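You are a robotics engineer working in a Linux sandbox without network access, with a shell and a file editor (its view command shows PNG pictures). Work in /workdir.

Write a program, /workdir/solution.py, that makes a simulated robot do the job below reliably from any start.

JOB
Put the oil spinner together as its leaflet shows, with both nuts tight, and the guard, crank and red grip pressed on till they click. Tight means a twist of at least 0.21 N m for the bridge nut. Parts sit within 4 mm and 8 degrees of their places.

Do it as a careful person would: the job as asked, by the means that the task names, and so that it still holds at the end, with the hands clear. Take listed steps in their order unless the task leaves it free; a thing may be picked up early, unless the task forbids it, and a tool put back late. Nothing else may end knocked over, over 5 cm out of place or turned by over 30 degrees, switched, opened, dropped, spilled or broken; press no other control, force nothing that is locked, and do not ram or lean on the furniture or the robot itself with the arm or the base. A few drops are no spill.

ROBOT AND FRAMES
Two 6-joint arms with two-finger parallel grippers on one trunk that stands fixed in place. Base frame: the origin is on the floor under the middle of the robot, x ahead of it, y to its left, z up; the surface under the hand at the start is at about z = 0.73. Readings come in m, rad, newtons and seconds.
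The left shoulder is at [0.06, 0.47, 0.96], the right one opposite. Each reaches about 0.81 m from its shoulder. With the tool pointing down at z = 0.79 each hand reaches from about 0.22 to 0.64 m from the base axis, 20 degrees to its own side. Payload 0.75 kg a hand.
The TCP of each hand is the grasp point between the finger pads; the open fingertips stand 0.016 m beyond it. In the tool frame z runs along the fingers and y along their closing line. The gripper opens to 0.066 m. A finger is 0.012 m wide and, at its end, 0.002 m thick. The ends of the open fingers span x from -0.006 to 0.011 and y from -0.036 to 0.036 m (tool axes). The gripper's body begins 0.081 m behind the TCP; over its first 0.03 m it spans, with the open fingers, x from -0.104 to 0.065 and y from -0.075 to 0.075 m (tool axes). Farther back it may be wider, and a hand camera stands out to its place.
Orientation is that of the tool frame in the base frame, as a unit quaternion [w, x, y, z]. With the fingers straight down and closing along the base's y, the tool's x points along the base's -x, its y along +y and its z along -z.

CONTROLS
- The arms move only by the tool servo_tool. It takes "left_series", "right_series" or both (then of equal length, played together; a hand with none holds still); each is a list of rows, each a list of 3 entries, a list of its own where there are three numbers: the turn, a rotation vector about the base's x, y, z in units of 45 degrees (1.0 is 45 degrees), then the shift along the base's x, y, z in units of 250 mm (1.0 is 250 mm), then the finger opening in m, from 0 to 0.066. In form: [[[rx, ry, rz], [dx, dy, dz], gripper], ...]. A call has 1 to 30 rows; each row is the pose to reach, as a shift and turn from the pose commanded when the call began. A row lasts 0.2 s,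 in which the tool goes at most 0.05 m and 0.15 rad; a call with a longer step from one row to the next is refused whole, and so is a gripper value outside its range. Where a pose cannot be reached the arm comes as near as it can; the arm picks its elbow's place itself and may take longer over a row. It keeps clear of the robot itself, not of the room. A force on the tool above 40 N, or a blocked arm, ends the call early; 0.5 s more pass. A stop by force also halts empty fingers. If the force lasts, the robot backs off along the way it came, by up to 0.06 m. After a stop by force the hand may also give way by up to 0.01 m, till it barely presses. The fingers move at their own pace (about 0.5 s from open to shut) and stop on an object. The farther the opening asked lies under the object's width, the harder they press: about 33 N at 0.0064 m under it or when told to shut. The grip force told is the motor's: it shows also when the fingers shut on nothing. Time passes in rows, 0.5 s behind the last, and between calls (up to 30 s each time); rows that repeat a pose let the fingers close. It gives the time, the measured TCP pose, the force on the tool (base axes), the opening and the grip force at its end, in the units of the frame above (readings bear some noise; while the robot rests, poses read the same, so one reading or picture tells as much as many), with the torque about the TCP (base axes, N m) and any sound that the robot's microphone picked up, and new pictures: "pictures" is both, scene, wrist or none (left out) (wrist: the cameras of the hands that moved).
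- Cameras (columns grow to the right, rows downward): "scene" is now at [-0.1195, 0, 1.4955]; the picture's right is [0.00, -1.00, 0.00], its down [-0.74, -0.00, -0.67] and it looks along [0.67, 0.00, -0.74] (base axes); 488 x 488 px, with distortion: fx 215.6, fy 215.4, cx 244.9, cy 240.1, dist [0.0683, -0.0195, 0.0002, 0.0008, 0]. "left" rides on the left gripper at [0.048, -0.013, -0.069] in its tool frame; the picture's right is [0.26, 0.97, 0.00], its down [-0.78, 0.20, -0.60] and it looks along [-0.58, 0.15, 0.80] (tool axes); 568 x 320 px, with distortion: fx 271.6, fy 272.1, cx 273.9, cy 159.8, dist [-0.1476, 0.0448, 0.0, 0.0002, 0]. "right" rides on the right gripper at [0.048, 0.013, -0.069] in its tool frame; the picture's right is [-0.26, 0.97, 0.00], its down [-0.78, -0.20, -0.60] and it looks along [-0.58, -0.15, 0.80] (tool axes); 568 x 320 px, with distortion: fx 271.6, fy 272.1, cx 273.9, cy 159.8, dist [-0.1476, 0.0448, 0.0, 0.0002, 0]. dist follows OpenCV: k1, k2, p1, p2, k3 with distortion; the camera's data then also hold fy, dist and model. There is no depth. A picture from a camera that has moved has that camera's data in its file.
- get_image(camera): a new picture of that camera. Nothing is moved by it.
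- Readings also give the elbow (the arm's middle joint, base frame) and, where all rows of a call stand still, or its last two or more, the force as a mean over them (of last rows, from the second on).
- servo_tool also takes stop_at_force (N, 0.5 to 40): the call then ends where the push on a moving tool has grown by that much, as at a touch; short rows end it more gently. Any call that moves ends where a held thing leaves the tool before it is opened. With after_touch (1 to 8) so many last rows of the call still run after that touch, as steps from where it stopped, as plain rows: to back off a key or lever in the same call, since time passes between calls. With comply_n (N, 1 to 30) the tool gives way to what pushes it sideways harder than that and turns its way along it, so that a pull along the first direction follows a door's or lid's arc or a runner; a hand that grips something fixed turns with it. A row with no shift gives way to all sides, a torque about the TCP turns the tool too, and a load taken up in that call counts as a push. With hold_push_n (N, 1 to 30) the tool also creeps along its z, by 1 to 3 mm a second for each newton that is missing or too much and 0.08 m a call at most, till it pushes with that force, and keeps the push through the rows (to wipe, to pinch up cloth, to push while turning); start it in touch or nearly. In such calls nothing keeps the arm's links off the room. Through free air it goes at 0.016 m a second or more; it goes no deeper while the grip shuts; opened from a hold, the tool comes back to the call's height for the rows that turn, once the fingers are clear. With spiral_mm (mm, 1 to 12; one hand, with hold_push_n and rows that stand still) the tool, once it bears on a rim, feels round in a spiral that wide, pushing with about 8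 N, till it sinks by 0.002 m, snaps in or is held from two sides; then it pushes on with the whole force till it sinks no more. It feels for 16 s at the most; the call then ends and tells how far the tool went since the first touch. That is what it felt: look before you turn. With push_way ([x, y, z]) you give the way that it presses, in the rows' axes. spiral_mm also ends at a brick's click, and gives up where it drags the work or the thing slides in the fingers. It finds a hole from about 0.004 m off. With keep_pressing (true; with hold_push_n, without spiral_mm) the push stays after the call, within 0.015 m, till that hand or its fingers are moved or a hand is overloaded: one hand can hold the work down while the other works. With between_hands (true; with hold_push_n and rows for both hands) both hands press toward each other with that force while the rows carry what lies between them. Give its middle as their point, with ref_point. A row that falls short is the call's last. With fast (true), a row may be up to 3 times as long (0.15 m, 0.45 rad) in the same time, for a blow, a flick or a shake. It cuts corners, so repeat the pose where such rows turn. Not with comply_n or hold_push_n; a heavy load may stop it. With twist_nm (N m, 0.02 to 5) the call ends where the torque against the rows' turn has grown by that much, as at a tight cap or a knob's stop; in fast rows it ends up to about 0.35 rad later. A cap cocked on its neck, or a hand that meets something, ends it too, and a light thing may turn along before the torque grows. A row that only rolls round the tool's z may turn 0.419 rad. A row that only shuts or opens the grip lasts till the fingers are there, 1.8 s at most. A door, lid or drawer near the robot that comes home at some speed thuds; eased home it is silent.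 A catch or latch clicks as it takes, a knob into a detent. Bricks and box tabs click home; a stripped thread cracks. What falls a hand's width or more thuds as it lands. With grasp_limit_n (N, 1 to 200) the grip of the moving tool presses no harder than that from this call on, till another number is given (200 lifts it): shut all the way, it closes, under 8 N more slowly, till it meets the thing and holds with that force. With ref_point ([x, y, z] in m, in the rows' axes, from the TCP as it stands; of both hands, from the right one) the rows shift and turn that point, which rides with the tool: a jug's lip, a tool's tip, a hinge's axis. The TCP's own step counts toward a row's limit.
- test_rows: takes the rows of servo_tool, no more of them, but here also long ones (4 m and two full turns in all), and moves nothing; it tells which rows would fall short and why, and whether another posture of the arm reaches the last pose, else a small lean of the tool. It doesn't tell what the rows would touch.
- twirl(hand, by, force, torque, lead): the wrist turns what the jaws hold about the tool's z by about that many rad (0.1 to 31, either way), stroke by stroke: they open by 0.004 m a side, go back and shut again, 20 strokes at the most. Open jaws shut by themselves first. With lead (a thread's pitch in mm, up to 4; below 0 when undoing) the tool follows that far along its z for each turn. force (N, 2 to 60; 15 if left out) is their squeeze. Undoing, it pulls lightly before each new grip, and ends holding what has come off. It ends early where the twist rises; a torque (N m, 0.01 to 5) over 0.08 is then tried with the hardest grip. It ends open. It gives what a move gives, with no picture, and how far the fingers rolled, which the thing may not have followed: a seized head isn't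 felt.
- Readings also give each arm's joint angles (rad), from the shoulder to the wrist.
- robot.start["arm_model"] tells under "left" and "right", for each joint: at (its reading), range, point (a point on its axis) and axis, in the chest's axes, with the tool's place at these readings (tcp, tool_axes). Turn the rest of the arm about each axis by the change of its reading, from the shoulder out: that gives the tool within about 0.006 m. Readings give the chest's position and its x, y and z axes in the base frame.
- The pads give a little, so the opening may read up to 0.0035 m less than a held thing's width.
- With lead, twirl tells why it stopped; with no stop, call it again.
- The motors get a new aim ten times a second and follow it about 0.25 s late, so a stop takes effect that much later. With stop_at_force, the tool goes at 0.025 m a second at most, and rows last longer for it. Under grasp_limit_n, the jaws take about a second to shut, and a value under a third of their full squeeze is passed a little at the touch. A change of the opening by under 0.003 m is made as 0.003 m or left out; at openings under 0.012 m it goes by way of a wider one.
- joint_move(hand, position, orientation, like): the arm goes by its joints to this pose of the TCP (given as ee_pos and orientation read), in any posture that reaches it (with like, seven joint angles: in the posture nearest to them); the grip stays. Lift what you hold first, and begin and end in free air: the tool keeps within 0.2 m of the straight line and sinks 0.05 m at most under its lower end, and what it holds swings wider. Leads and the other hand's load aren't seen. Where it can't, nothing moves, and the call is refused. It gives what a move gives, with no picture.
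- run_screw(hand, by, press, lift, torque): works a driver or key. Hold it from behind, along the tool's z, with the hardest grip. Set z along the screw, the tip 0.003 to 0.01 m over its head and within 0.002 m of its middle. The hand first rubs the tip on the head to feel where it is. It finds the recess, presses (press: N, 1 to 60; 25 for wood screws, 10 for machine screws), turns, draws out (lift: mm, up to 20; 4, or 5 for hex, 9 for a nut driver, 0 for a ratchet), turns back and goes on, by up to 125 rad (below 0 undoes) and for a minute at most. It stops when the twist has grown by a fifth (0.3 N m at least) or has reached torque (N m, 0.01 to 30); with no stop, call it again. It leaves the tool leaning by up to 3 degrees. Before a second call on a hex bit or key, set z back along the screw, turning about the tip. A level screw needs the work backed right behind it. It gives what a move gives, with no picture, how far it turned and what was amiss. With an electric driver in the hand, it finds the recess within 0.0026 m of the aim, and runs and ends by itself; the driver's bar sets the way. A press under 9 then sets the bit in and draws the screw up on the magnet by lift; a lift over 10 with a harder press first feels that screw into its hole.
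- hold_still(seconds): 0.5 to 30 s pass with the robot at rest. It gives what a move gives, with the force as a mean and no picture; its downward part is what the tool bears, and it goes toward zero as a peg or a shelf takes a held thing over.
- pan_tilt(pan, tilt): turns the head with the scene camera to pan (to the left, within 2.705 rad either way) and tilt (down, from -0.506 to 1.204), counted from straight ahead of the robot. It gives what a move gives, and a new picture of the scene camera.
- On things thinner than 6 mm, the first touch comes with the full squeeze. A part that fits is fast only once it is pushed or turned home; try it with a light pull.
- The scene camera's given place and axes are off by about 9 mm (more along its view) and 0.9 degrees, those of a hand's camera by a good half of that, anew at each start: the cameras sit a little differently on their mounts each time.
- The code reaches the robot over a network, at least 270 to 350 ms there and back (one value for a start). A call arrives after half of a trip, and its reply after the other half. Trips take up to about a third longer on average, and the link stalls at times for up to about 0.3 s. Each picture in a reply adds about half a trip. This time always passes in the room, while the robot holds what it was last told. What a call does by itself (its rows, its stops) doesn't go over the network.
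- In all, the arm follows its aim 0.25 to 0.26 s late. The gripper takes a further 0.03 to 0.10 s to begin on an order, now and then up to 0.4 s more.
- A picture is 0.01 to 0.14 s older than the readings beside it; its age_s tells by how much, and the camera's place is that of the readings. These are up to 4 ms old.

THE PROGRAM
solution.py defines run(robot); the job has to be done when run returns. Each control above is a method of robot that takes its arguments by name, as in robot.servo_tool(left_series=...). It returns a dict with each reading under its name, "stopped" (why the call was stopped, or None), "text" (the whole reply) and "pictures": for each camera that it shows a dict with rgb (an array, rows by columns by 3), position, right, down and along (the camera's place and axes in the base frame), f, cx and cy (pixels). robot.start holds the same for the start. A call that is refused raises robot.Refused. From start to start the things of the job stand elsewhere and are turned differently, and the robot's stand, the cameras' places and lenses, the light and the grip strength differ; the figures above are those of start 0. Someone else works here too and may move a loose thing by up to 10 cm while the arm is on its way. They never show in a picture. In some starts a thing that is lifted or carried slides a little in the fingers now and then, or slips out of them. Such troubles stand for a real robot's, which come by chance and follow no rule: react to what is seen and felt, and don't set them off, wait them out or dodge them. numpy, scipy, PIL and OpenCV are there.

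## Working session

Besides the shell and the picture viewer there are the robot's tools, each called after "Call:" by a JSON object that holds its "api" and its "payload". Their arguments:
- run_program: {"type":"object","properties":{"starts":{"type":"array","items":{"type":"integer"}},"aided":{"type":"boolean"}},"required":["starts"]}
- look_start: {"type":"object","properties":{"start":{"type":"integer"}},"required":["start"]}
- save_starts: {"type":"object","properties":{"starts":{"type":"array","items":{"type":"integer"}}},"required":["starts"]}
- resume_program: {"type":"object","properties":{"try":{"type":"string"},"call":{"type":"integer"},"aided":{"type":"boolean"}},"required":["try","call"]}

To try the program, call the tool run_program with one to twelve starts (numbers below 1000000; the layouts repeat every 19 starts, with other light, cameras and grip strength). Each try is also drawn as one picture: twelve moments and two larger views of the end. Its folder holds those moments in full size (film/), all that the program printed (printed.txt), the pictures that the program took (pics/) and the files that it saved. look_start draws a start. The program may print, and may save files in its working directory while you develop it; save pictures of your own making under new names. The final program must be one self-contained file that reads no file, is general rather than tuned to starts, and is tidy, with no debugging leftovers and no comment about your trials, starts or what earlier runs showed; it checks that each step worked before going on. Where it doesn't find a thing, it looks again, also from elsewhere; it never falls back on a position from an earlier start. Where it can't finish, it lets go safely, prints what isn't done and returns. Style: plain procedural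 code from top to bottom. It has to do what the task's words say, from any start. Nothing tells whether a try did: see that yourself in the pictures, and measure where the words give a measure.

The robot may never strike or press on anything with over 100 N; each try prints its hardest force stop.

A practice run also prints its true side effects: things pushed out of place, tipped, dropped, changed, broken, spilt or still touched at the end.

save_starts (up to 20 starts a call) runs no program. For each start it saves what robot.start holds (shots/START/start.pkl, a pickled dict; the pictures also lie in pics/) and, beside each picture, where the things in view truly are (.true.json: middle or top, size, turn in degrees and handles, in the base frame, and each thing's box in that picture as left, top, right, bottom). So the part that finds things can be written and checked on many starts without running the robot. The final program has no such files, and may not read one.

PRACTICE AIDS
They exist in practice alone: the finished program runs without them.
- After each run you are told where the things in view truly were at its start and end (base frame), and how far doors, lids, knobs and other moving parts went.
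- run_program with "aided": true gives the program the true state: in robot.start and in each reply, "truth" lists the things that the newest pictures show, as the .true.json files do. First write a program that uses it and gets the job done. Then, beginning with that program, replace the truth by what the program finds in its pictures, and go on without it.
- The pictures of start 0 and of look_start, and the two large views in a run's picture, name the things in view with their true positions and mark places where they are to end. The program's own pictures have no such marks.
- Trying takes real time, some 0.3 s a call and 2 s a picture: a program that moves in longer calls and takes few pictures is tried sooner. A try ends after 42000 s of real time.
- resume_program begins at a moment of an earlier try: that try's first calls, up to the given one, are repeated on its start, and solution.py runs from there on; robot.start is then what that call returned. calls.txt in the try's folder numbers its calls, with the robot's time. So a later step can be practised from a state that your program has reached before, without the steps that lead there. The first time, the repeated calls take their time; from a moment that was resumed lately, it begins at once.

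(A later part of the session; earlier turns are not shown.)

```bash
cd /workdir && cat src/f_plan.py
```

```text
# ---------------------------------------------------------------- planning

def cheapest(options, further_cost, tries=60):
    """Of (cost, choice) pairs the best one once further_cost(choice) is added, which is asked only where it matters."""
    best = (np.inf, None)
    for count, (cost, choice) in enumerate(sorted(options, key=lambda option: option[0])):
        if cost + 0.1 >= best[0] or count >= tries:
            break
        cost += further_cost(choice)
        if cost < best[0]:
            best = (cost, choice)
    return best


def strain(joints):
    """How awkward postures are: nearly straight at elbow or wrist, or near a joint's end. Endless if too much so."""
    bend, wrist, room = joints[..., 2] - BEND, joints[..., 4], np.minimum(joints - LOWEST, HIGHEST - joints).min(-1)
    cost = (3 * ramp(bend, 0.75, 0.22) ** 2 + 1.5 * ramp(wrist, 0.6, 0.25) ** 2 + 1.5 * ramp(room, 0.35, 0.06) ** 2
            + 0.08 * (joints[..., 3] ** 2 + joints[..., 5] ** 2))
    return np.where((bend < 0.22) | (wrist < 0.25) | (room < 0.06), np.inf, cost)


def obstacles(hand, skip=None):
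    """The points that a hand has to keep off; those of the other hand are left out if no hand is named."""
    clouds = [ROBOT_CLOUD, *ROOM['keep out']]
    clouds += [carry(pose_of(name), CLOUDS[name]) for name in THINGS if name != skip and THINGS[name]['on'] != hand]
    if hand:
        other = ARMS[OTHER[hand]]
        skin = surface(fingers(other['opening']) + HAND_BODY, 10 * MM)
        clouds += [carry(pose, skin) for pose in [tool_pose(OTHER[hand])] + other['claims']]
    return np.ascontiguousarray(np.concatenate(clouds).T)


def qualms(hand, joints):
    """The cost of postures like those in which the present part has given trouble."""
    return sum(1.5 * np.exp(-((joints - other) ** 2).sum(-1) / 0.25) for other in ARMS[hand]['troubles'])


def beyond_board(points):
    return (np.abs(carry(inverse(ROOM['board']), points)) - WORK_BOARD['bounds'][1])[..., :2].max(-1)


def ground_under(points, margin=5 * MM):
    """The level of the board near points, or else of the table, with headroom for parts that are not found yet."""
    return np.where(beyond_board(points) < margin, BOARD, TABLE) + ROOM['headroom']


def hand_gaps(hand, joints, model, cloud):
    """The room that is left at the fingertips, and round the rest of the hand and the forearm."""
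    pose = pose_at(hand, joints)
    corners = carry(pose, [solid['points'] for solid in model])
    edges = np.linspace(corners[:, :4], corners[:, 4:], 6)
    gaps = np.minimum(gaps_to(model, pose, cloud), (edges[..., 2] - ground_under(edges)).min((0, 2)))
    if pose[0, 3] < 0.35:  # the robot guards its own body by its commands, not by where the hand truly is
        gaps = np.minimum(gaps, gaps_to(model, frame((-3 * MM, 0, -4 * MM)) @ forward(hand, joints), ROBOT_CLOUD.T))
    return gaps[:2].min(), min(gaps[2:].min(), gaps_to(FOREARM_BODY, forearm_pose(hand, joints), cloud)[0])


def lifted_posture(hand, joints, level, pull):
    """The posture with the tool raised to a level and drawn toward the shoulder."""
    pose = pose_at(hand, joints)
    wrist = pose[:3, 3] - pose[:3, 2] * HAND_LENGTH - SHOULDER[hand]
    height, out = wrist[2] + max(level - pose[2, 3], 0.03), np.hypot(*wrist[:2])
    share = min(max(out - pull, min(out, 0.3)), np.sqrt(0.6 ** 2 - height ** 2)) / out
    lifted = joints_for(hand, frame(np.r_[wrist[:2] * share, height] - wrist) @ pose)
    return lifted if strain(lifted) < np.inf and abs(lifted[3] - joints[3]) < 1 else np.r_[lifted[:3], joints[3:]]


def between(hand, start, goal, step):
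    """Postures from start (left out) to goal, no point of the hand going farther than about step at a time."""
    poses = np.array([forward(hand, joints) for joints in np.linspace(start, goal, 5)])
    moves = np.diff(poses, axis=0)
    longest = np.maximum(np.linalg.norm(moves[:, :3, 3], axis=1), 0.2 * np.linalg.norm(moves[:, :3, :3], axis=(1, 2)))
    return list(np.linspace(start, goal, int(4 * longest.max() / step) + 2)[1:])


def plan_route(hand, goal):
    """The corners of a way to the goal posture that keeps the hand and its load off everything, or None."""
    start, load = ARMS[hand]['joints'], holding(hand)
    model, cloud = fingers(ARMS[hand]['opening']) + HAND_BODY, obstacles(hand)

    def room_at(joints):
        pose, gaps = pose_at(hand, joints), list(hand_gaps(hand, joints, model, cloud))
        if load:
            carried = pose @ THINGS[load]['pose']
            gaps += [gaps_to(KIT[load]['model'], carried, cloud).min(),
                     (CLOUDS[load] @ carried[2, :3]).min() + carried[2, 3] - BOARD]
        return pose[:3, 3], np.array(gaps)

    ends = [room_at(start), room_at(goal)]

    def risk(corners):
        total = 0
        for a, b in zip([start] + corners, corners):
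            for joints in between(hand, a, b, 15 * MM):
                place, gaps = room_at(joints)
                wanted = np.min([room - 2 * MM + 0.25 * np.linalg.norm(place - end) for end, room in ends], 0)
                total += np.sum((np.maximum(np.minimum(wanted, 28 * MM) - gaps, 0) / (10 * MM)) ** 2)
                if (gaps < np.minimum(np.minimum(ends[0][1], ends[1][1]) - 4 * MM, 2 * MM)).any():
                    return np.inf
        return total

    routes = [[goal]] + [[lifted_posture(hand, start, level, first), lifted_posture(hand, goal, level, last), goal]
                         for level in (0.85, 0.91, 0.97, 1.03, 1.1)
                         for first, last in ((0, 0), (0.07, 0), (0, 0.07), (0.15, 0.15))]
    return cheapest([(np.abs(np.diff([start] + route, axis=0)).sum(0) @ (1, 1, 0.5, 0.2, 0.2, 0.1), route)
                     for route in routes], risk)[1]


def plan_viewpoint(hand, target, distance, slope, heading=None):
    """A free posture that shows the target from about so far, looking down at a slope along a heading, or None."""
    heading = bearing_of(target - SHOULDER[hand]) if heading is None else heading
    model, cloud, mount = fingers(WIDE) + fingers(0) + HAND_BODY, obstacles(hand), ARMS[hand]['mount']
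    screens = [(KIT[name]['model'], inverse(pose_of(name))) for name in THINGS
               if np.linalg.norm(middle_of(name) - target) > SIZES[name] + 5 * MM]
    screens.append((HAND_BODY, inverse(tool_pose(OTHER[hand]))))
    costs, cameras = zip(*[(2 * aside ** 2 + 4 * steeper ** 2 + 3 * (farther - 1),
                            frame(target, UP * (heading + aside)) @ about_y(np.pi / 2 + slope + steeper)
                            @ frame(-UP * distance * farther, (0, 12 * DEG, 0)))
                           for aside in np.arange(-90, 91, 15) * DEG for farther in (1, 1.15, 1.35, 1.7, 2.2, 3)
                           for steeper in np.arange(-50, 41, 10) * DEG if 0 < slope + steeper < 110 * DEG])
    postures = joints_for(hand, np.array(cameras) @ about_z(np.pi / 2) @ inverse(mount))

    def hindrance(joints):
        gap = min(hand_gaps(hand, joints, model, cloud))
        eye = (pose_at(hand, joints) @ mount)[:3, 3]
        hidden = any(hidden_by(solids, carry(back, [target]), carry(back, eye))[0] for solids, back in screens)
        return np.inf if gap < 18 * MM else 2 * ramp(gap, 30 * MM, 18 * MM) + 5 * hidden

    return cheapest(zip(costs + 0.5 * strain(postures) + 0.5 * qualms(hand, postures), postures), hindrance, 400)[1]


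def list_grasps(name):
    """Tool poses in the part's frame, by kind (hold and lean) and heading, with each kind's cost and width."""
    headings = (90, 270) if name == 'bridge' else range(0, 360, 10)
    leans = range(-180, 180, 5) if name in SMALL else range(-60, 61, 5)
    kinds = [(frame(np.array([-back, aside, up]) * MM) @ about_y(np.pi - lean * DEG), cost, width)
             for back, aside, up, width, cost in KIT[name]['holds'] for lean in leans]
    if 'lying' in KIT[name]:  # on its side it can also be taken from end to end
        kinds.append((frame(MIDDLES[name]) @ about_x(np.pi / 2) @ frame(-UP * 2.5 * MM), 2, KIT[name]['top'][0]))
    poses, costs, widths = zip(*kinds)
    return {'tools': np.array([about_z(heading * DEG) for heading in headings]) @ np.array(poses)[:, None] @ frame(-PAD),
            'costs': np.array(costs), 'widths': np.array(widths) * MM}


def backed_off(tools):
    """Where the open hand waits before it takes a part and after it has let go."""
    return frame(UP * 20 * MM) @ tools @ frame(-UP * 22 * MM)


def seat_of(name, height=None):
    """A part's pose in its seat, or at a height (mm) on its way there, as told by the thing that guides it."""
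    part = KIT[name]
    place = np.r_[part['seat'][:2], height or part['seat'][2]]
    guide = part.get('guides', ['base'])[-1 if place[2] < part['seat'][2] + 20 else 0]
    guide = guide if guide in things_on('base') else 'base'
    return frame(carry(pose_of(guide), (place - KIT[guide]['seat']) * MM), pose_of('base')[:3, :3])


def new_stand(name, hand, pose, seat=False, bother=0, swing=()):
    """All grasps of one hand on a part that lies, or is to lie, at this pose, with the cost of the arm's posture."""
    if name not in GRASPS:
        GRASPS[name] = list_grasps(name)
    tools = pose @ GRASPS[name]['tools']
    passed = [tools, backed_off(tools)]
    if seat:
        rise = (KIT[name]['gates'][0] - KIT[name]['seat'][2] + 12) * MM
        passed += [frame(UP * rise * share) @ tools for share in (0.5, 1)]
    passed += [pose @ about_z(angle * DEG) @ GRASPS[name]['tools'] for angle in swing]
    joints = joints_for(hand, np.array(passed))
    slant = np.arccos(np.clip(-tools[..., 2, 2], -1, 1))
    cost = (strain(joints).max(0) + qualms(hand, joints[0]) + GRASPS[name]['costs'][:, None] + bother
            + 4 * tools[..., 2, 1] ** 2 + (1 + len(swing)) * (slant / (50 * DEG)) ** 2)
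    floor = ground_under(tools[..., :3, 3], -20 * MM)
    lowest = (tools[..., 2, :3] @ HAND_CORNERS.T).min(-1) + tools[..., 2, 3]
    barred = (slant > 72 * DEG) | (lowest < floor + 0.5 * MM) | (np.ptp(joints, axis=0).max(-1) > 2.5)
    stand = {'name': name, 'hand': hand, 'pose': pose, 'seat': seat, 'joints': joints, 'crowding': {},
             'cost': np.where(barred, np.inf, cost)}
    return {**stand, 'least': alike_grasps(stand)[0].min(1)}


def opening_for(stand, grasp):
    width = GRASPS[stand['name']]['widths'][grasp[0]]
    return width + (14 if not stand['seat'] else 10 if width > 6 * MM else 6) * MM


def crowding(stand, grasp):
    """The cost of the little room that the hand has with this grasp."""
    hand = stand['hand']
    if 'cloud' not in stand:
        own = carry(stand['pose'], CLOUDS[stand['name']])[:0 if stand['seat'] else None]
        place = stand['pose'][:3, 3]
        stand['cloud'] = within(np.c_[obstacles(None, stand['name']), own.T], place - 0.33, place + 0.33)
    if grasp not in stand['crowding']:
        cost, model = 0, fingers(opening_for(stand, grasp)) + HAND_BODY
        for joints in stand['joints'][(slice(None), *grasp)]:
            if cost < np.inf:
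                tips, body = hand_gaps(hand, joints, model, stand['cloud'])
                cost = max(cost, np.inf if tips < 0.5 * MM or body < 3 * MM else
                           2 * ramp(tips, 3.5 * MM, 0.5 * MM) ** 2 + 6 * ramp(body, 14 * MM, 3 * MM) ** 3)
        stand['crowding'][grasp] = cost
    return stand['crowding'][grasp]


def alike_grasps(stand):
    """The stand's costs and grasps in rows; the grasps of a row are the same but for the part's symmetry."""
    kinds, headings = stand['cost'].shape
    alike = KIT[stand['name']]['turns'] or headings
    return stand['cost'].reshape(-1, alike), np.moveaxis(np.indices((kinds, headings)), 0, -1).reshape(-1, alike, 2)


def best_grasp(stand, row):
    costs, grasps = alike_grasps(stand)
    return cheapest(zip(costs[row], map(tuple, grasps[row])), lambda grasp: crowding(stand, grasp))


def chosen(stand, row):
    """The stand with the best grasp of a row: its tool pose, the openings and the postures that the arm passes."""
    grasp, grasps = best_grasp(stand, row)[1], GRASPS[stand['name']]
    expect(grasp, f"no hand has room to handle the {stand['name']}")
    return {**{key: stand[key] for key in ('name', 'hand', 'pose', 'seat')}, 'row': row,
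            'tool': stand['pose'] @ grasps['tools'][grasp], 'width': grasps['widths'][grasp[0]],
            'opening': opening_for(stand, grasp), 'postures': stand['joints'][(slice(None), *grasp)]}


def carry_options(starts, goals):
    return [(cost, (start, goal, row)) for start in starts for goal in goals if start['hand'] == goal['hand']
            for row, cost in enumerate(start['least'] + goal['least']) if cost < np.inf]


def plan_carry(starts, goals):
    """The cost, and the two stands and the row of grasps, of the best way to bring a part from one pose to another."""
    def further_cost(choice):
        cost = 0
        for stand in choice[:2]:
            if cost < np.inf:
                cost += best_grasp(stand, choice[2])[0] - stand['least'][choice[2]]
        return cost
    return cheapest(carry_options(starts, goals), further_cost, 400)


def free_spots(name):
    """Costs and places on the board with room for a part and the fingers round it."""
    grid = carry(ROOM['board'], [(x * MM, y * MM, 0) for x in range(-150, 151, 10) for y in range(-410, 411, 10)])
    radius = np.linalg.norm(CLOUDS[name][:, :2] - MIDDLES[name][:2], axis=1).max()
    room = np.minimum(cKDTree(obstacles(None, name)[:2].T).query(grid[:, :2])[0], 10 * MM - beyond_board(grid)) - radius
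    tightness = np.where(room > 12 * MM, 3 * ramp(room, 55 * MM, 12 * MM) ** 3, np.inf)
    spots = []
    while tightness.min() < np.inf:
        best = np.argmin(tightness + np.abs(grid[:, 1]))
        spots.append((tightness[best], grid[best]))
        tightness[np.linalg.norm(grid - grid[best], axis=1) < 75 * MM] = np.inf
    return spots


def resting(name, place, turn, floor=BOARD):
    """The pose of a part that is turned so, has its middle over a place and touches the floor."""
    middle = carry(turn, MIDDLES[name])
    return frame((place[0] - middle[0], place[1] - middle[1], floor - (CLOUDS[name] @ turn[2, :3]).min())) @ turn


def plan_move(name, to_seat=True):
    """The next carry for a part: to its seat, or to a free spot from where a hand gets it there better."""
    starts = [new_stand(name, hand, pose_of(name)) for hand in HANDS]
    seats = [new_stand(name, hand, seat_of(name), True) for hand in HANDS]
    direct = plan_carry(starts, seats) if to_seat else (np.inf, None)
    choice = direct[1] if direct[0] < 7 else plan_detour(name, starts, seats, direct[0]) or direct[1]
    expect(choice, f'no hand has room to take the {name}')
    return chosen(choice[0], choice[2]), chosen(choice[1], choice[2])


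def plan_set_down(name, hand, row):
    """A free spot for a part that is in the hand already."""
    stands = [new_stand(name, hand, resting(name, spot, about_z(angle * DEG)), bother=tightness)
              for tightness, spot in free_spots(name) for angle in range(0, 360, 30 if KIT[name]['turns'] else 360)]
    expect(stands, f'there is no room to put the {name} down')
    return chosen(min(stands, key=lambda stand: best_grasp(stand, row)[0]), row)


def plan_hold(name):
    """The best grasp for turning a nut that sits on its stud."""
    seats = [new_stand(name, hand, seat_of(name), True, swing=(-40, 40)) for hand in HANDS]
    choice = plan_carry(seats, seats)[1]
    expect(choice, f'no hand has room to hold the {name}')
    stand = chosen(*choice[1:])
    rise = frame(pose_of(name)[:3, 3] - stand['pose'][:3, 3])
    return {**stand, 'pose': rise @ stand['pose'], 'tool': rise @ stand['tool']}


def plan_swing(stand):
    """The tool's poses in the nut's frame, in the way that tightens it, as far round as arm and room allow."""
    name, hand, seat = stand['name'], stand['hand'], seat_of(stand['name'])
    hold = inverse(stand['pose']) @ stand['tool']
    model, cloud, swing = fingers(stand['opening']) + HAND_BODY, obstacles(hand, name), [hold]
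    for way in (1, -1):
        joints = joints_for(hand, seat @ hold)
        for angle in np.arange(7.5, 91, 7.5):
            tool = about_z(way * angle * DEG) @ hold
            before, joints = joints, joints_for(hand, seat @ tool)
            cramped = strain(joints) > 1.8 or hand_gaps(hand, joints, model, cloud)[1] < 12 * MM
            if (cramped and angle > 30) or strain(joints) == np.inf or np.abs(joints - before).max() > 1:
                break
            swing.insert(0 if way > 0 else len(swing), tool)
    return np.array(swing)


def plan_touch(name, hand, options, opening):
    """Of (cost, tool pose in the frame of a part's seat) pairs, the best for a hand that is to press on the part."""
    model, cloud, seat = fingers(opening) + HAND_BODY, obstacles(None, name), seat_of(name)
    costs, tools = zip(*options)

    def tightness(tool):
        tips, body = hand_gaps(hand, joints_for(hand, seat @ tool), model, cloud)
        return 9 * ramp(tips, 4 * MM, 0) + 9 * ramp(body, 9 * MM, 0)

    postures = joints_for(hand, np.array([raised(seat, rise) @ tools for rise in (0, 40 * MM * (name != 'guard'))]))
    return cheapest(zip(costs + strain(postures).max(0) + qualms(hand, postures[0]), tools), tightness, 400)


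def plan_detour(name, starts, seats, most):
    """The first carry of the best way to the seat by a free spot, or None if that costs too much.

    The part is stood upright there; one that is badly turned may be laid on its side first.
    """
    for stand in starts + seats:
        stand['least'] = np.array([best_grasp(stand, row)[0] for row in range(len(stand['least']))])

    def stops(spot, turn):
        return [new_stand(name, hand, resting(name, spot, turn)) for hand in HANDS]

    def rough(*leg):
        return min(carry_options(*leg), key=lambda option: option[0], default=(np.inf, None))

    def cost_of(way, planner):
        spot, turn, upright = way
        first = upright if turn[2, 2] > 0.9 else stops(spot, turn)
        cost = 3 + planner(starts, first)[0] + min(planner(upright, seats)[0], 18 + 10 * abs(spot[1]))
        return cost if first is upright else cost + 4 + min(planner(first, upright)[0], 20)

    ways, yaws = [], [about_z(angle * DEG) for angle in range(0, 360, 30)]
    sideways = [yaw @ about_y(KIT[name].get('lying', 95) * DEG) for yaw in yaws if name in SMALL and pose_of(name)[2, 2] < 0.6]
    for tightness, spot in free_spots(name):
        for yaw in yaws[:None if KIT[name]['turns'] else 1]:
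            upright = stops(spot, yaw)
            ways += [(tightness + cost_of(way, rough), way) for way in [(spot, turn, upright) for turn in [yaw] + sideways]]
    cost, way = cheapest(ways, lambda way: cost_of(way, plan_carry) - cost_of(way, rough), 30)
    return plan_carry(starts, stops(*way[:2]))[1] if cost < most else None
```

```bash
cd /workdir && cat src/i_skills.py src/j_run.py
```

```text
# ---------------------------------------------------------------- handling the parts

SLIDE = ((4, 0, 4), (1, 12, 1))     # mm and degrees by which a part may slide in the fingers
SHOVE = ((12, 12, 0), (0, 0, 8))    # the same for a thing that is pushed on the table
PITCH = 1.25                        # mm that a nut sinks in one turn
TIGHT = 0.21                        # N m
CLEAR_OF_ROBOT = 0.257              # x from which on the hand can close along x


def still_held(name):
    hand = THINGS[name]['on']
    return hand in HANDS and abs(ARMS[hand]['opening'] - ARMS[hand]['width'] + 1 * MM) < 4.5 * MM


def height_of(name):
    """In mm over the foot of the spindle."""
    return KIT[name]['seat'][2] + (pose_of(name) - seat_of(name))[2, 3] / MM


def threaded_on(name, highest):
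    """Whether a part stands upright over its place, no higher than so many mm."""
    off = inverse(seat_of(name, height_of(name))) @ pose_of(name)
    return (np.hypot(*off[:2, 3]) < 3.5 * MM and off[2, 2] > np.cos((13 if 'top' in KIT[name] else 7) * DEG)
            and KIT[name]['seat'][2] - 3.5 < height_of(name) < highest)


def in_seat(name):
    """Whether a part sits in its place, or on the way there if it has yet to be fastened."""
    seat = KIT[name]['seat'][2]
    return threaded_on(name, 3 + (seat if name in ROOM['fast'] else KIT[name].get('loose', seat)))


def reach_for(stand):
    """Brings the open fingers round a part, looking at it on the way."""
    name, hand, place = stand['name'], stand['hand'], middle_of(stand['name'])
    hold = inverse(pose_of(name)) @ stand['tool']

    def check(view, jump=None):
        seen = observe([view], [name], 0.5, jump)
        expect(seen and np.linalg.norm(middle_of(name) - place) < 9 * MM, f'the {name} is not where it was')

    make_room(hand)
    heading = bearing_of((stand['tool'] @ ARMS[hand]['mount'])[:3, 2])
    doubt(name, (2, 2, 0), (0, 0, 2))
    check(look_at(hand, place, 0.14 + SIZES[name], 55, heading), SHOVE)
    travel(hand, joints_for(hand, backed_off(pose_of(name) @ hold)), stand['opening'])
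    ARMS[hand]['at work'] = stand
    check(hand_view(hand), SHOVE)
    settle(hand, backed_off(pose_of(name) @ hold), 3 * MM)
    glide(hand, raised(pose_of(name) @ hold, 4 * MM), 14 * MM)
    check(hand_view(hand))
    settle(hand, pose_of(name) @ hold)
    return hold


def take(stand):
    name, hand = stand['name'], stand['hand']
    hold = reach_for(stand)
    held = inverse(tool_pose(hand)) @ pose_of(name)
    set_grip(hand, 0, grasp_limit_n=200)
    ARMS[hand]['width'] = stand['width']
    believe(name, hand, frame((0, -carry(held @ hold, PAD)[1], 0)) @ held, (1, 0.5, 1), (1.5, 4, 1.5))
    expect(lift(name), f'the {name} sticks')
    expect(seen_in_hand(name), f'the {name} did not come along')


def draw_up(name, height):
    """Straightens the held part and draws it up its guide, with no more than a light pull; tells whether it came."""
    hand = THINGS[name]['on']
    for _ in range(3):
        pose, foot = pose_of(name), THINGS[name]['pose'][:3, 3]
        turn = turn_onto(pose[:3, 2], UP)
        upright = nudged(tool_pose(hand), turn=turn, pivot=pose[:3, 3])
        goal = raised(upright, (height - height_of(name)) * MM)
        steer(hand, raised(upright, np.linalg.norm(turn) * SIZES[name] + 1 * MM), -2, foot, False)
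        if feed(hand, goal, foot, 1 * MM, 6, -1) < 3 * MM:
            return True
        doubt(name, (1, 0, 1), (1, 2, 1))
        if not seen_in_hand(name):
            break
    return False


def lift(name):
    off = inverse(seat_of(name)) @ pose_of(name)
    if np.hypot(*off[:2, 3]) < 12 * MM and off[2, 2] > np.cos(20 * DEG):
        return draw_up(name, KIT[name]['gates'][0] + 15)
    glide(THINGS[name]['on'], raised(tool_pose(THINGS[name]['on']), 30 * MM))
    return True


def seen_in_hand(name):
    doubt(name, (0.5, 0, 0.5), (0.3, 1.5, 0.3))
    return still_held(name) and observe([hand_view(THINGS[name]['on'])], [name], 0.42, SLIDE)


def tool_for(stand, target):
    """The tool pose next to the planned one that gives the held part a pose, or one that looks the same."""
    held, turns = THINGS[stand['name']]['pose'], KIT[stand['name']]['turns']
    part = stand['tool'] @ held
    part = nudged(part, target[:3, 3] - part[:3, 3], turn_onto(part[:3, 2], target[:3, 2]))
    if turns:
        part = part @ about_z(wrapped(turns * bearing_of(part[:3, :3].T @ target[:3, 0])) / turns)
    return part @ inverse(held)


def free_hands():
    """Opens the hands that are at work, no wider than there is room for, and backs them off."""
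    for hand, arm in ARMS.items():
        if arm['at work']:
            ease(hand)
            set_grip(hand, arm['at work']['opening'])
            arm['at work'] = None
            glide(hand, backed_off(tool_pose(hand)))


def let_go(stand):
    """Leaves the held part on the base or the table."""
    name = stand['name']
    if stand['seat']:
        believe(name, 'base', inverse(pose_of('base')) @ pose_of(name), 1.2, 1.5)
    else:
        lay_down(name, pose_of(name))
    free_hands()


def put_down(stand):
    """Carries the held part to a free spot and lowers it till it touches."""
    name, hand = stand['name'], stand['hand']
    make_room(hand)
    travel(hand, joints_for(hand, tool_for(stand, raised(stand['pose'], 20 * MM))))
    if seen_in_hand(name):
        glide(hand, tool_for(stand, raised(stand['pose'], 8 * MM)))
    feed(hand, tool_for(stand, raised(stand['pose'], -1.5 * MM)), slack=3 * MM, most=0)
    let_go(stand)
    expect(observe([hand_view(hand)], [name]), f'the {name} did not stay where it was put')


def draw_bridge_clear():
    """Beside the robot's edge the open hand has no room, so the shut fingertips draw the bridge away by its hole."""
    hand = nearer_hand(middle_of('bridge'))

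    def in_hole(height):
        return frame(pose_of('bridge')[:3, 3] + UP * height * MM, UP * np.pi) @ about_y(168 * DEG) @ frame(-FINGERTIP)

    make_room(hand)
    travel(hand, joints_for(hand, in_hole(45)), WIDE)
    expect(observe([hand_view(hand)], ['bridge'], 0.6, SHOVE), 'the bridge is not where it was')
    ARMS[hand]['at work'] = {'opening': 0}
    set_grip(hand, 0)
    glide(hand, in_hole(18))
    settle(hand, in_hole(16), 1 * MM)
    feed(hand, in_hole(5.5), most=0)
    # The fingertips rise on the way, or they would pin the bridge to the board.
    steer(hand, frame((CLEAR_OF_ROBOT + 18 * MM - middle_of('bridge')[0], 0, 0)) @ in_hole(8.5), free=False)
    went = carry(tool_pose(hand), FINGERTIP) - middle_of('bridge')
    lay_down('bridge', frame(went * (1, 1, 0)) @ pose_of('bridge'), 4)
    free_hands()
    set_grip(hand, WIDE)
    expect(observe([hand_view(hand)], ['bridge'], 0.6, SHOVE), 'the bridge did not come along')


def watch(name):
    """Both cameras tell how a part stands to what is built so far."""
    names = [name, 'base'] + [each for each in things_on('base') if each != name]
    jump = SLIDE if THINGS[name]['on'] in HANDS else (3, 4)
    views = [hand_view(hand) for hand in HANDS if not parked(hand)]
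    for guide in KIT[name].get('guides', ()):
        doubt(guide, (0.2, 0.2, 0), (0.3, 0.3, 1.5))
    expect(observe(views, names, 0.42, jump), f'the {name} is not to be seen at the base')
    if KIT[name]['turns'] == 1:
        observe_turn(views, name, 25)
        observe(views, names, 0.42)


def lend_an_eye(stand, target, distance, slope, heading=None):
    """Brings the free hand's camera to bear on a place, out of the way of the hand at work."""
    hand = stand['hand']
    ARMS[hand]['claims'] = [pose_at(hand, joints) for joints in stand['postures']]
    viewpoint = plan_viewpoint(OTHER[hand], target, distance, slope * DEG, heading)
    ARMS[hand]['claims'] = []
    travel(OTHER[hand], viewpoint, WIDE)


def bring_over(stand):
    """Carries the held part over its seat, where the other hand's camera sees it from the side."""
    name, hand = stand['name'], stand['hand']
    gate = KIT[name]['gates'][0]
    make_room(hand)
    travel(hand, joints_for(hand, tool_for(stand, seat_of(name, gate + 14))))
    lend_an_eye(stand, seat_of(name, gate)[:3, 3], 0.15 + 0.7 * SIZES[name], 22)
    doubt(name, (1, 0, 1), (0.5, 3, 0.5))
    doubt('base', (1, 1, 0), (0, 0, 0.5))
    watch(name)
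    glide(hand, tool_for(stand, seat_of(name, gate + 6)))


def pass_gate(stand, gate):
    """Lowers the held part through a gate. Where it catches, it is lifted and tried a little aside, or turned."""
    name, hand = stand['name'], stand['hand']
    first = gate == KIT[name]['gates'][0]
    keyed = KIT[name]['turns'] > 0 and not first
    for x, y in ((0, 0), (0, 0), (1, 0), (-1, 0), (0, 1), (0, -1)):
        foot = THINGS[name]['pose'][:3, 3]
        settle(hand, tool_for(stand, seat_of(name, gate + 5)), 1.4 * MM, foot, first)
        doubt(name, (0.3, 0, 0.3), (0.3, 1, 0.3))
        watch(name)
        aside = about_z((x + 2 * y) * 1.6 * DEG) if keyed else frame((1.5 * x * MM, 1.5 * y * MM, 0))
        settle(hand, tool_for(stand, seat_of(name, gate + 3) @ aside), 0.6 * MM, foot, first)
        slack = (0.3 + 1.5 * abs(x + y)) * MM
        feed(hand, tool_for(stand, seat_of(name, gate - 5) @ aside), foot, slack, 6 if first else 3)
        doubt(name, (0.5, 0, 0.5), (0.5, 1.5, 0.5))
        watch(name)
        if threaded_on(name, gate - 2.5 - keyed * np.hypot(*pose_of(name)[:2, 2]) * SIZES[name] / MM / 2):
            return
        if name in ROOM['fast'] or not draw_up(name, gate + 5):
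            break
    raise RuntimeError(f'the {name} does not go on')


def slide_on(stand):
    name, hand = stand['name'], stand['hand']
    gates = KIT[name]['gates']
    for gate, end in zip(gates, [gate + 5 for gate in gates[1:]] + [KIT[name]['seat'][2] - 0.5]):
        if name == 'pan' and gate == gates[-1]:
            lend_an_eye(stand, carry(pose_of(name), (-80 * MM, 0, 0)), 0.18, 40, 0)
        pass_gate(stand, gate)
        feed(hand, tool_for(stand, seat_of(name, end)), THINGS[name]['pose'][:3, 3], 0.8 * MM)


def press_home(name, hands, point):
    """Pushes down with one hand or two, harder step by step, till the part clicks."""
    starts = {hand: tool_pose(hand) for hand in hands}
    for push in range(6, 36, 4):
        for hand in hands:
            if name not in ROOM['fast'] and ARMS[hand]['force'][2] < 30:
                sunk = miss(hand, starts[hand], point)[0][2]
                steer(hand, raised(starts[hand], sunk - 1.2 * MM), push / len(hands), point)


def press_top(name):
    """Pushes a part down to its seat with the fingertips on its top, where they cannot slip as a grip would."""
    top, opening = np.array(KIT[name]['top']) * MM
    options = [((lean / 40) ** 2, frame(UP * top, UP * heading * DEG) @ about_y((180 - lean) * DEG) @ frame(-FINGER_CORNER))
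               for lean in range(10, 61, 5) for heading in range(0, 360, 15)]
    plans = {hand: plan_touch(name, hand, options, opening) for hand in HANDS}
    hand = min(HANDS, key=lambda each: plans[each][0])
    expect(plans[hand][0] < np.inf, f'no hand has room to press the {name}')

    def over(pose, height):
        return frame(carry(pose, UP * top) + UP * (height * MM - top), seat_of(name)[:3, :3]) @ plans[hand][1]

    make_room(hand)
    travel(hand, joints_for(hand, over(pose_of(name), 25)), WIDE)
    watch(name)
    ARMS[hand]['at work'] = {'opening': opening}
    set_grip(hand, opening)
    glide(hand, over(pose_of(name), 8), 10 * MM)
    settle(hand, over(pose_of(name), 5), 0.8 * MM, FINGER_CORNER)
    feed(hand, over(pose_of(name), -1), FINGER_CORNER, 0, 3)
    feed(hand, over(seat_of(name), -2), FINGER_CORNER, 0.5 * MM, 6 if name in CLICKING else 24)
    if name in CLICKING:
        press_home(name, [hand], FINGER_CORNER)
    free_hands()


def rim_pose(hand):
    """The tool pose, in the frame of the guard's seat, that lays the shut fingers' edges on its rim beside a post."""
    side = np.sign(SHOULDER[hand][1])
    options = [((azimuth - 90) / 10 + (60 - lean) / 10 + abs(swing) / 60,
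                about_z(side * azimuth * DEG) @ frame((66.4 * MM, 0, 66 * MM), UP * (180 + swing) * DEG)
                @ about_y((180 - lean) * DEG) @ frame(-FINGER_EDGE))
               for azimuth in range(90, 123, 4) for lean in range(30, 66, 5) for swing in range(-50, 51, 10)]
    cost, tool = plan_touch('guard', hand, options, 0)
    expect(cost < np.inf, f'the {hand} hand has no room to press the guard')
    return tool


def press_guard():
    """Clicks the guard onto the pan with both hands, since a push on one side only tips it."""
    tools = {hand: rim_pose(hand) for hand in HANDS}
    for hand in HANDS:
        travel(hand, joints_for(hand, raised(seat_of('guard') @ tools[hand], 15 * MM)), 0)
        ARMS[hand]['at work'] = {'opening': 0}
    watch('guard')
    for hand in HANDS:
        settle(hand, raised(seat_of('guard') @ tools[hand], 6 * MM), 1.2 * MM)
        feed(hand, raised(seat_of('guard') @ tools[hand], -3 * MM), FINGER_EDGE, 1 * MM, 0)
    press_home('guard', HANDS, FINGER_EDGE)
    for hand in HANDS:
        steer(hand, tool_pose(hand), 5, FINGER_EDGE)
    for hand in HANDS:
        ease(hand)
    free_hands()


def swing_to(stand, swing, last, push=0, **options):
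    """Takes the fingers round a nut to one pose of their swing, and returns the twist on the hand there."""
    name, hand = stand['name'], stand['hand']
    poses = seat_of(name, max(height_of(name), KIT[name]['seat'][2])) @ swing
    first = np.argmin(np.linalg.norm(poses - tool_pose(hand), axis=(1, 2)))
    way = np.linspace(last, first, max(abs(last - first), 1), endpoint=False).round().astype(int)[::-1]
    follow(hand, list(poses[way]), push, **options)
    return ARMS[hand]['torque'][2]


def screw_down(stand):
    """Turns a nut down in long strokes and then in short ones, feeling the twist step by step once it grows.

    The grip is so light that it slips on the tight nut and spares the thread.
    """
    name, hand, seat = stand['name'], stand['hand'], KIT[stand['name']]['seat'][2]
    swing, squeeze, turned, twist = plan_swing(stand), 20, 0, 0
    short = range(len(swing))[max(len(swing) // 2 - 4, 0):][:9]
    swing_to(stand, swing, short[0])
    idling = np.mean([swing_to(stand, swing, k) for k in short[2:]])
    for count in range(70):
        stiff = twist > TIGHT / 2
        stroke = short if stiff or height_of(name) < seat + 2.2 else range(len(swing))
        swing_to(stand, swing, stroke[0], opening=stand['opening'])
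        if count % 3 == 0 or stiff:
            doubt(name, (0.2, 0.2, 1), 0.3)
            doubt('base', (1, 1, 0), (0, 0, 0.5))
            expect(observe([hand_view(hand)], [name, 'base', 'bridge', 'lid']), f'the {name} has left its stud')
        settle(hand, seat_of(name, max(height_of(name), seat)) @ swing[stroke[0]], 1.5 * MM)
        twist = 0
        for k in stroke[1:] if stiff else stroke[-1:]:
            twist = max(twist, swing_to(stand, swing, k, 2, opening=0, grasp_limit_n=squeeze) - idling)
            if stiff and twist > 1.5 * TIGHT:
                return
        turns = (len(stroke) - 1) * 7.5 / 360
        turned, squeeze = turned + turns, min(squeeze + 5 * (stiff and twist > 0.8 * TIGHT), 40)
        THINGS[name]['pose'] = raised(THINGS[name]['pose'], -np.clip(height_of(name) - seat, 0, PITCH * turns) * MM)
        expect(turned < 9, f'the {name} does not come tight')
    raise RuntimeError(f'the {name} is not down yet')


def put_on(stand):
    bring_over(stand)
    slide_on(stand)
    if stand['name'] in ('crank', 'grip'):
        press_home(stand['name'], [stand['hand']], PAD)
    let_go(stand)
    watch(stand['name'])


def fasten(name):
    """Screws down or presses home a part that sits loose in its place. One that does not click has to be seen home."""
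    if name in NUTS:
        stand = plan_hold(name)
        reach_for(stand)
        screw_down(stand)
        free_hands()
    elif name == 'guard':
        press_guard()
    else:
        press_top(name)
    if name in CLICKING:
        watch(name)
    else:
        expect(inspect(name, view_base(name)), f'the {name} is not to be seen at the base')
        expect(threaded_on(name, KIT[name]['seat'][2] + 1.8), f'the {name} is not home')
        ROOM['fast'].add(name)


def view_base(name):
    """Pictures of a part's place from both sides, after learning from them where the base stands now."""
    built = ['base'] + [each for each in things_on('base') if each != name]
    views = [look_at(hand, carry(seat_of(name), MIDDLES[name]), 0.2 + SIZES[name], 40) for hand in HANDS]
    doubt('base', (2, 2, 0), (0, 0, 1))
    expect(observe(views, built, 0.55, SHOVE) or observe(views, built, 0.45, 3 * np.array(SHOVE)),
           'the base is not where it was')
    return views


def inspect(name, views):
    """Tells whether the pictures show a part on the base, in its place or on the way there."""
    best = (-np.inf, None)
    heights = np.linspace(KIT[name]['seat'][2], KIT[name]['gates'][-1] - 4, 4)
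    for pose in [pose_of(name)] + [seat_of(name, height) for height in heights]:
        believe(name, 'base', inverse(pose_of('base')) @ pose, 3, 4)
        trial = weigh(views, [name])
        if merit(trial) > best[0]:
            best = (merit(trial), varied(name, trial['change']))
    believe(name, 'base', best[1], 1, 1.5)
    if KIT[name]['turns'] == 1:
        observe_turn(views, name, 180)
    return observe(views, [name, 'base'] + [each for each in things_on('base') if each != name], 0.58)


def recover(name):
    """After a mishap, gets the hands clear of a part and finds it again."""
    if name in THINGS and still_held(name) and not (name in ROOM['fast'] or in_seat(name)) and lift(name):
        hand = THINGS[name]['on']
        put_down(plan_set_down(name, hand, ARMS[hand]['at work']['row']))
    if name in THINGS:
        ROOM['last seen'] = pose_of(name)
        del THINGS[name]
    free_hands()
    on_base = inverse(pose_of('base')) @ ROOM['last seen']
    views = view_base(name)
    if np.hypot(*(on_base[:2, 3] / MM - KIT[name]['seat'][:2])) < 40:
        believe(name, 'base', on_base, 1, 1)
        if inspect(name, views) or name in ROOM['fast']:
            return
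    search(name, carry(ROOM['last seen'], MIDDLES[name]))


def install(name, to_seat=True):
    """Works on a part till it is seen in its place and is fast there (or, if not to_seat, stands upright)."""
    ROOM['part'], mishap = name if to_seat else None, None
    for arm in ARMS.values():
        arm['troubles'] = []
    for _ in range(14):
        try:
            if mishap:
                recover(name)
                mishap = None
            elif name in ROOM['fast'] or (not to_seat and pose_of(name)[2, 2] > 0.99):
                return
            elif name == 'bridge' and middle_of(name)[0] < CLEAR_OF_ROBOT:
                draw_bridge_clear()
            elif not in_seat(name):
                start, goal = plan_move(name, to_seat)
                take(start)
                ARMS[goal['hand']]['at work'] = goal
                (put_on if goal['seat'] else put_down)(goal)
            elif name in FASTENED:
                fasten(name)
            else:
                return
        except Exception as error:
            mishap = str(error)
            print(f'{name}: {mishap}; looking again')
            for arm in ARMS.values():
                arm['troubles'].append(arm['goal'])
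    raise RuntimeError(mishap or f'the {name} does not go home')


# ---------------------------------------------------------------- the job

def leave_off():
    """Puts down what is still held, and takes both hands away."""
    for hand in HANDS:
        try:
            if holding(hand):
                recover(holding(hand))
            free_hands()
            park(hand)
        except Exception as error:
            print(f'while leaving off: {error}')


def run(robot):
    done = []
    try:
        wake_up(robot)
        install('grip', to_seat=False)  # lying on its side, it could roll off the table
        for name in PARTS:
            install(name)
            done.append(name)
        expect(inspect('bridge', view_base('bridge')), 'the spinner is not to be seen')
        done = [name for name in done if in_seat(name)]
    except Exception as error:
        print(f'giving up: {error}')
    leave_off()
    missing = [name for name in PARTS if name not in done]
    print('not done: ' + ', '.join(missing) if missing else 'the spinner is put together')
```

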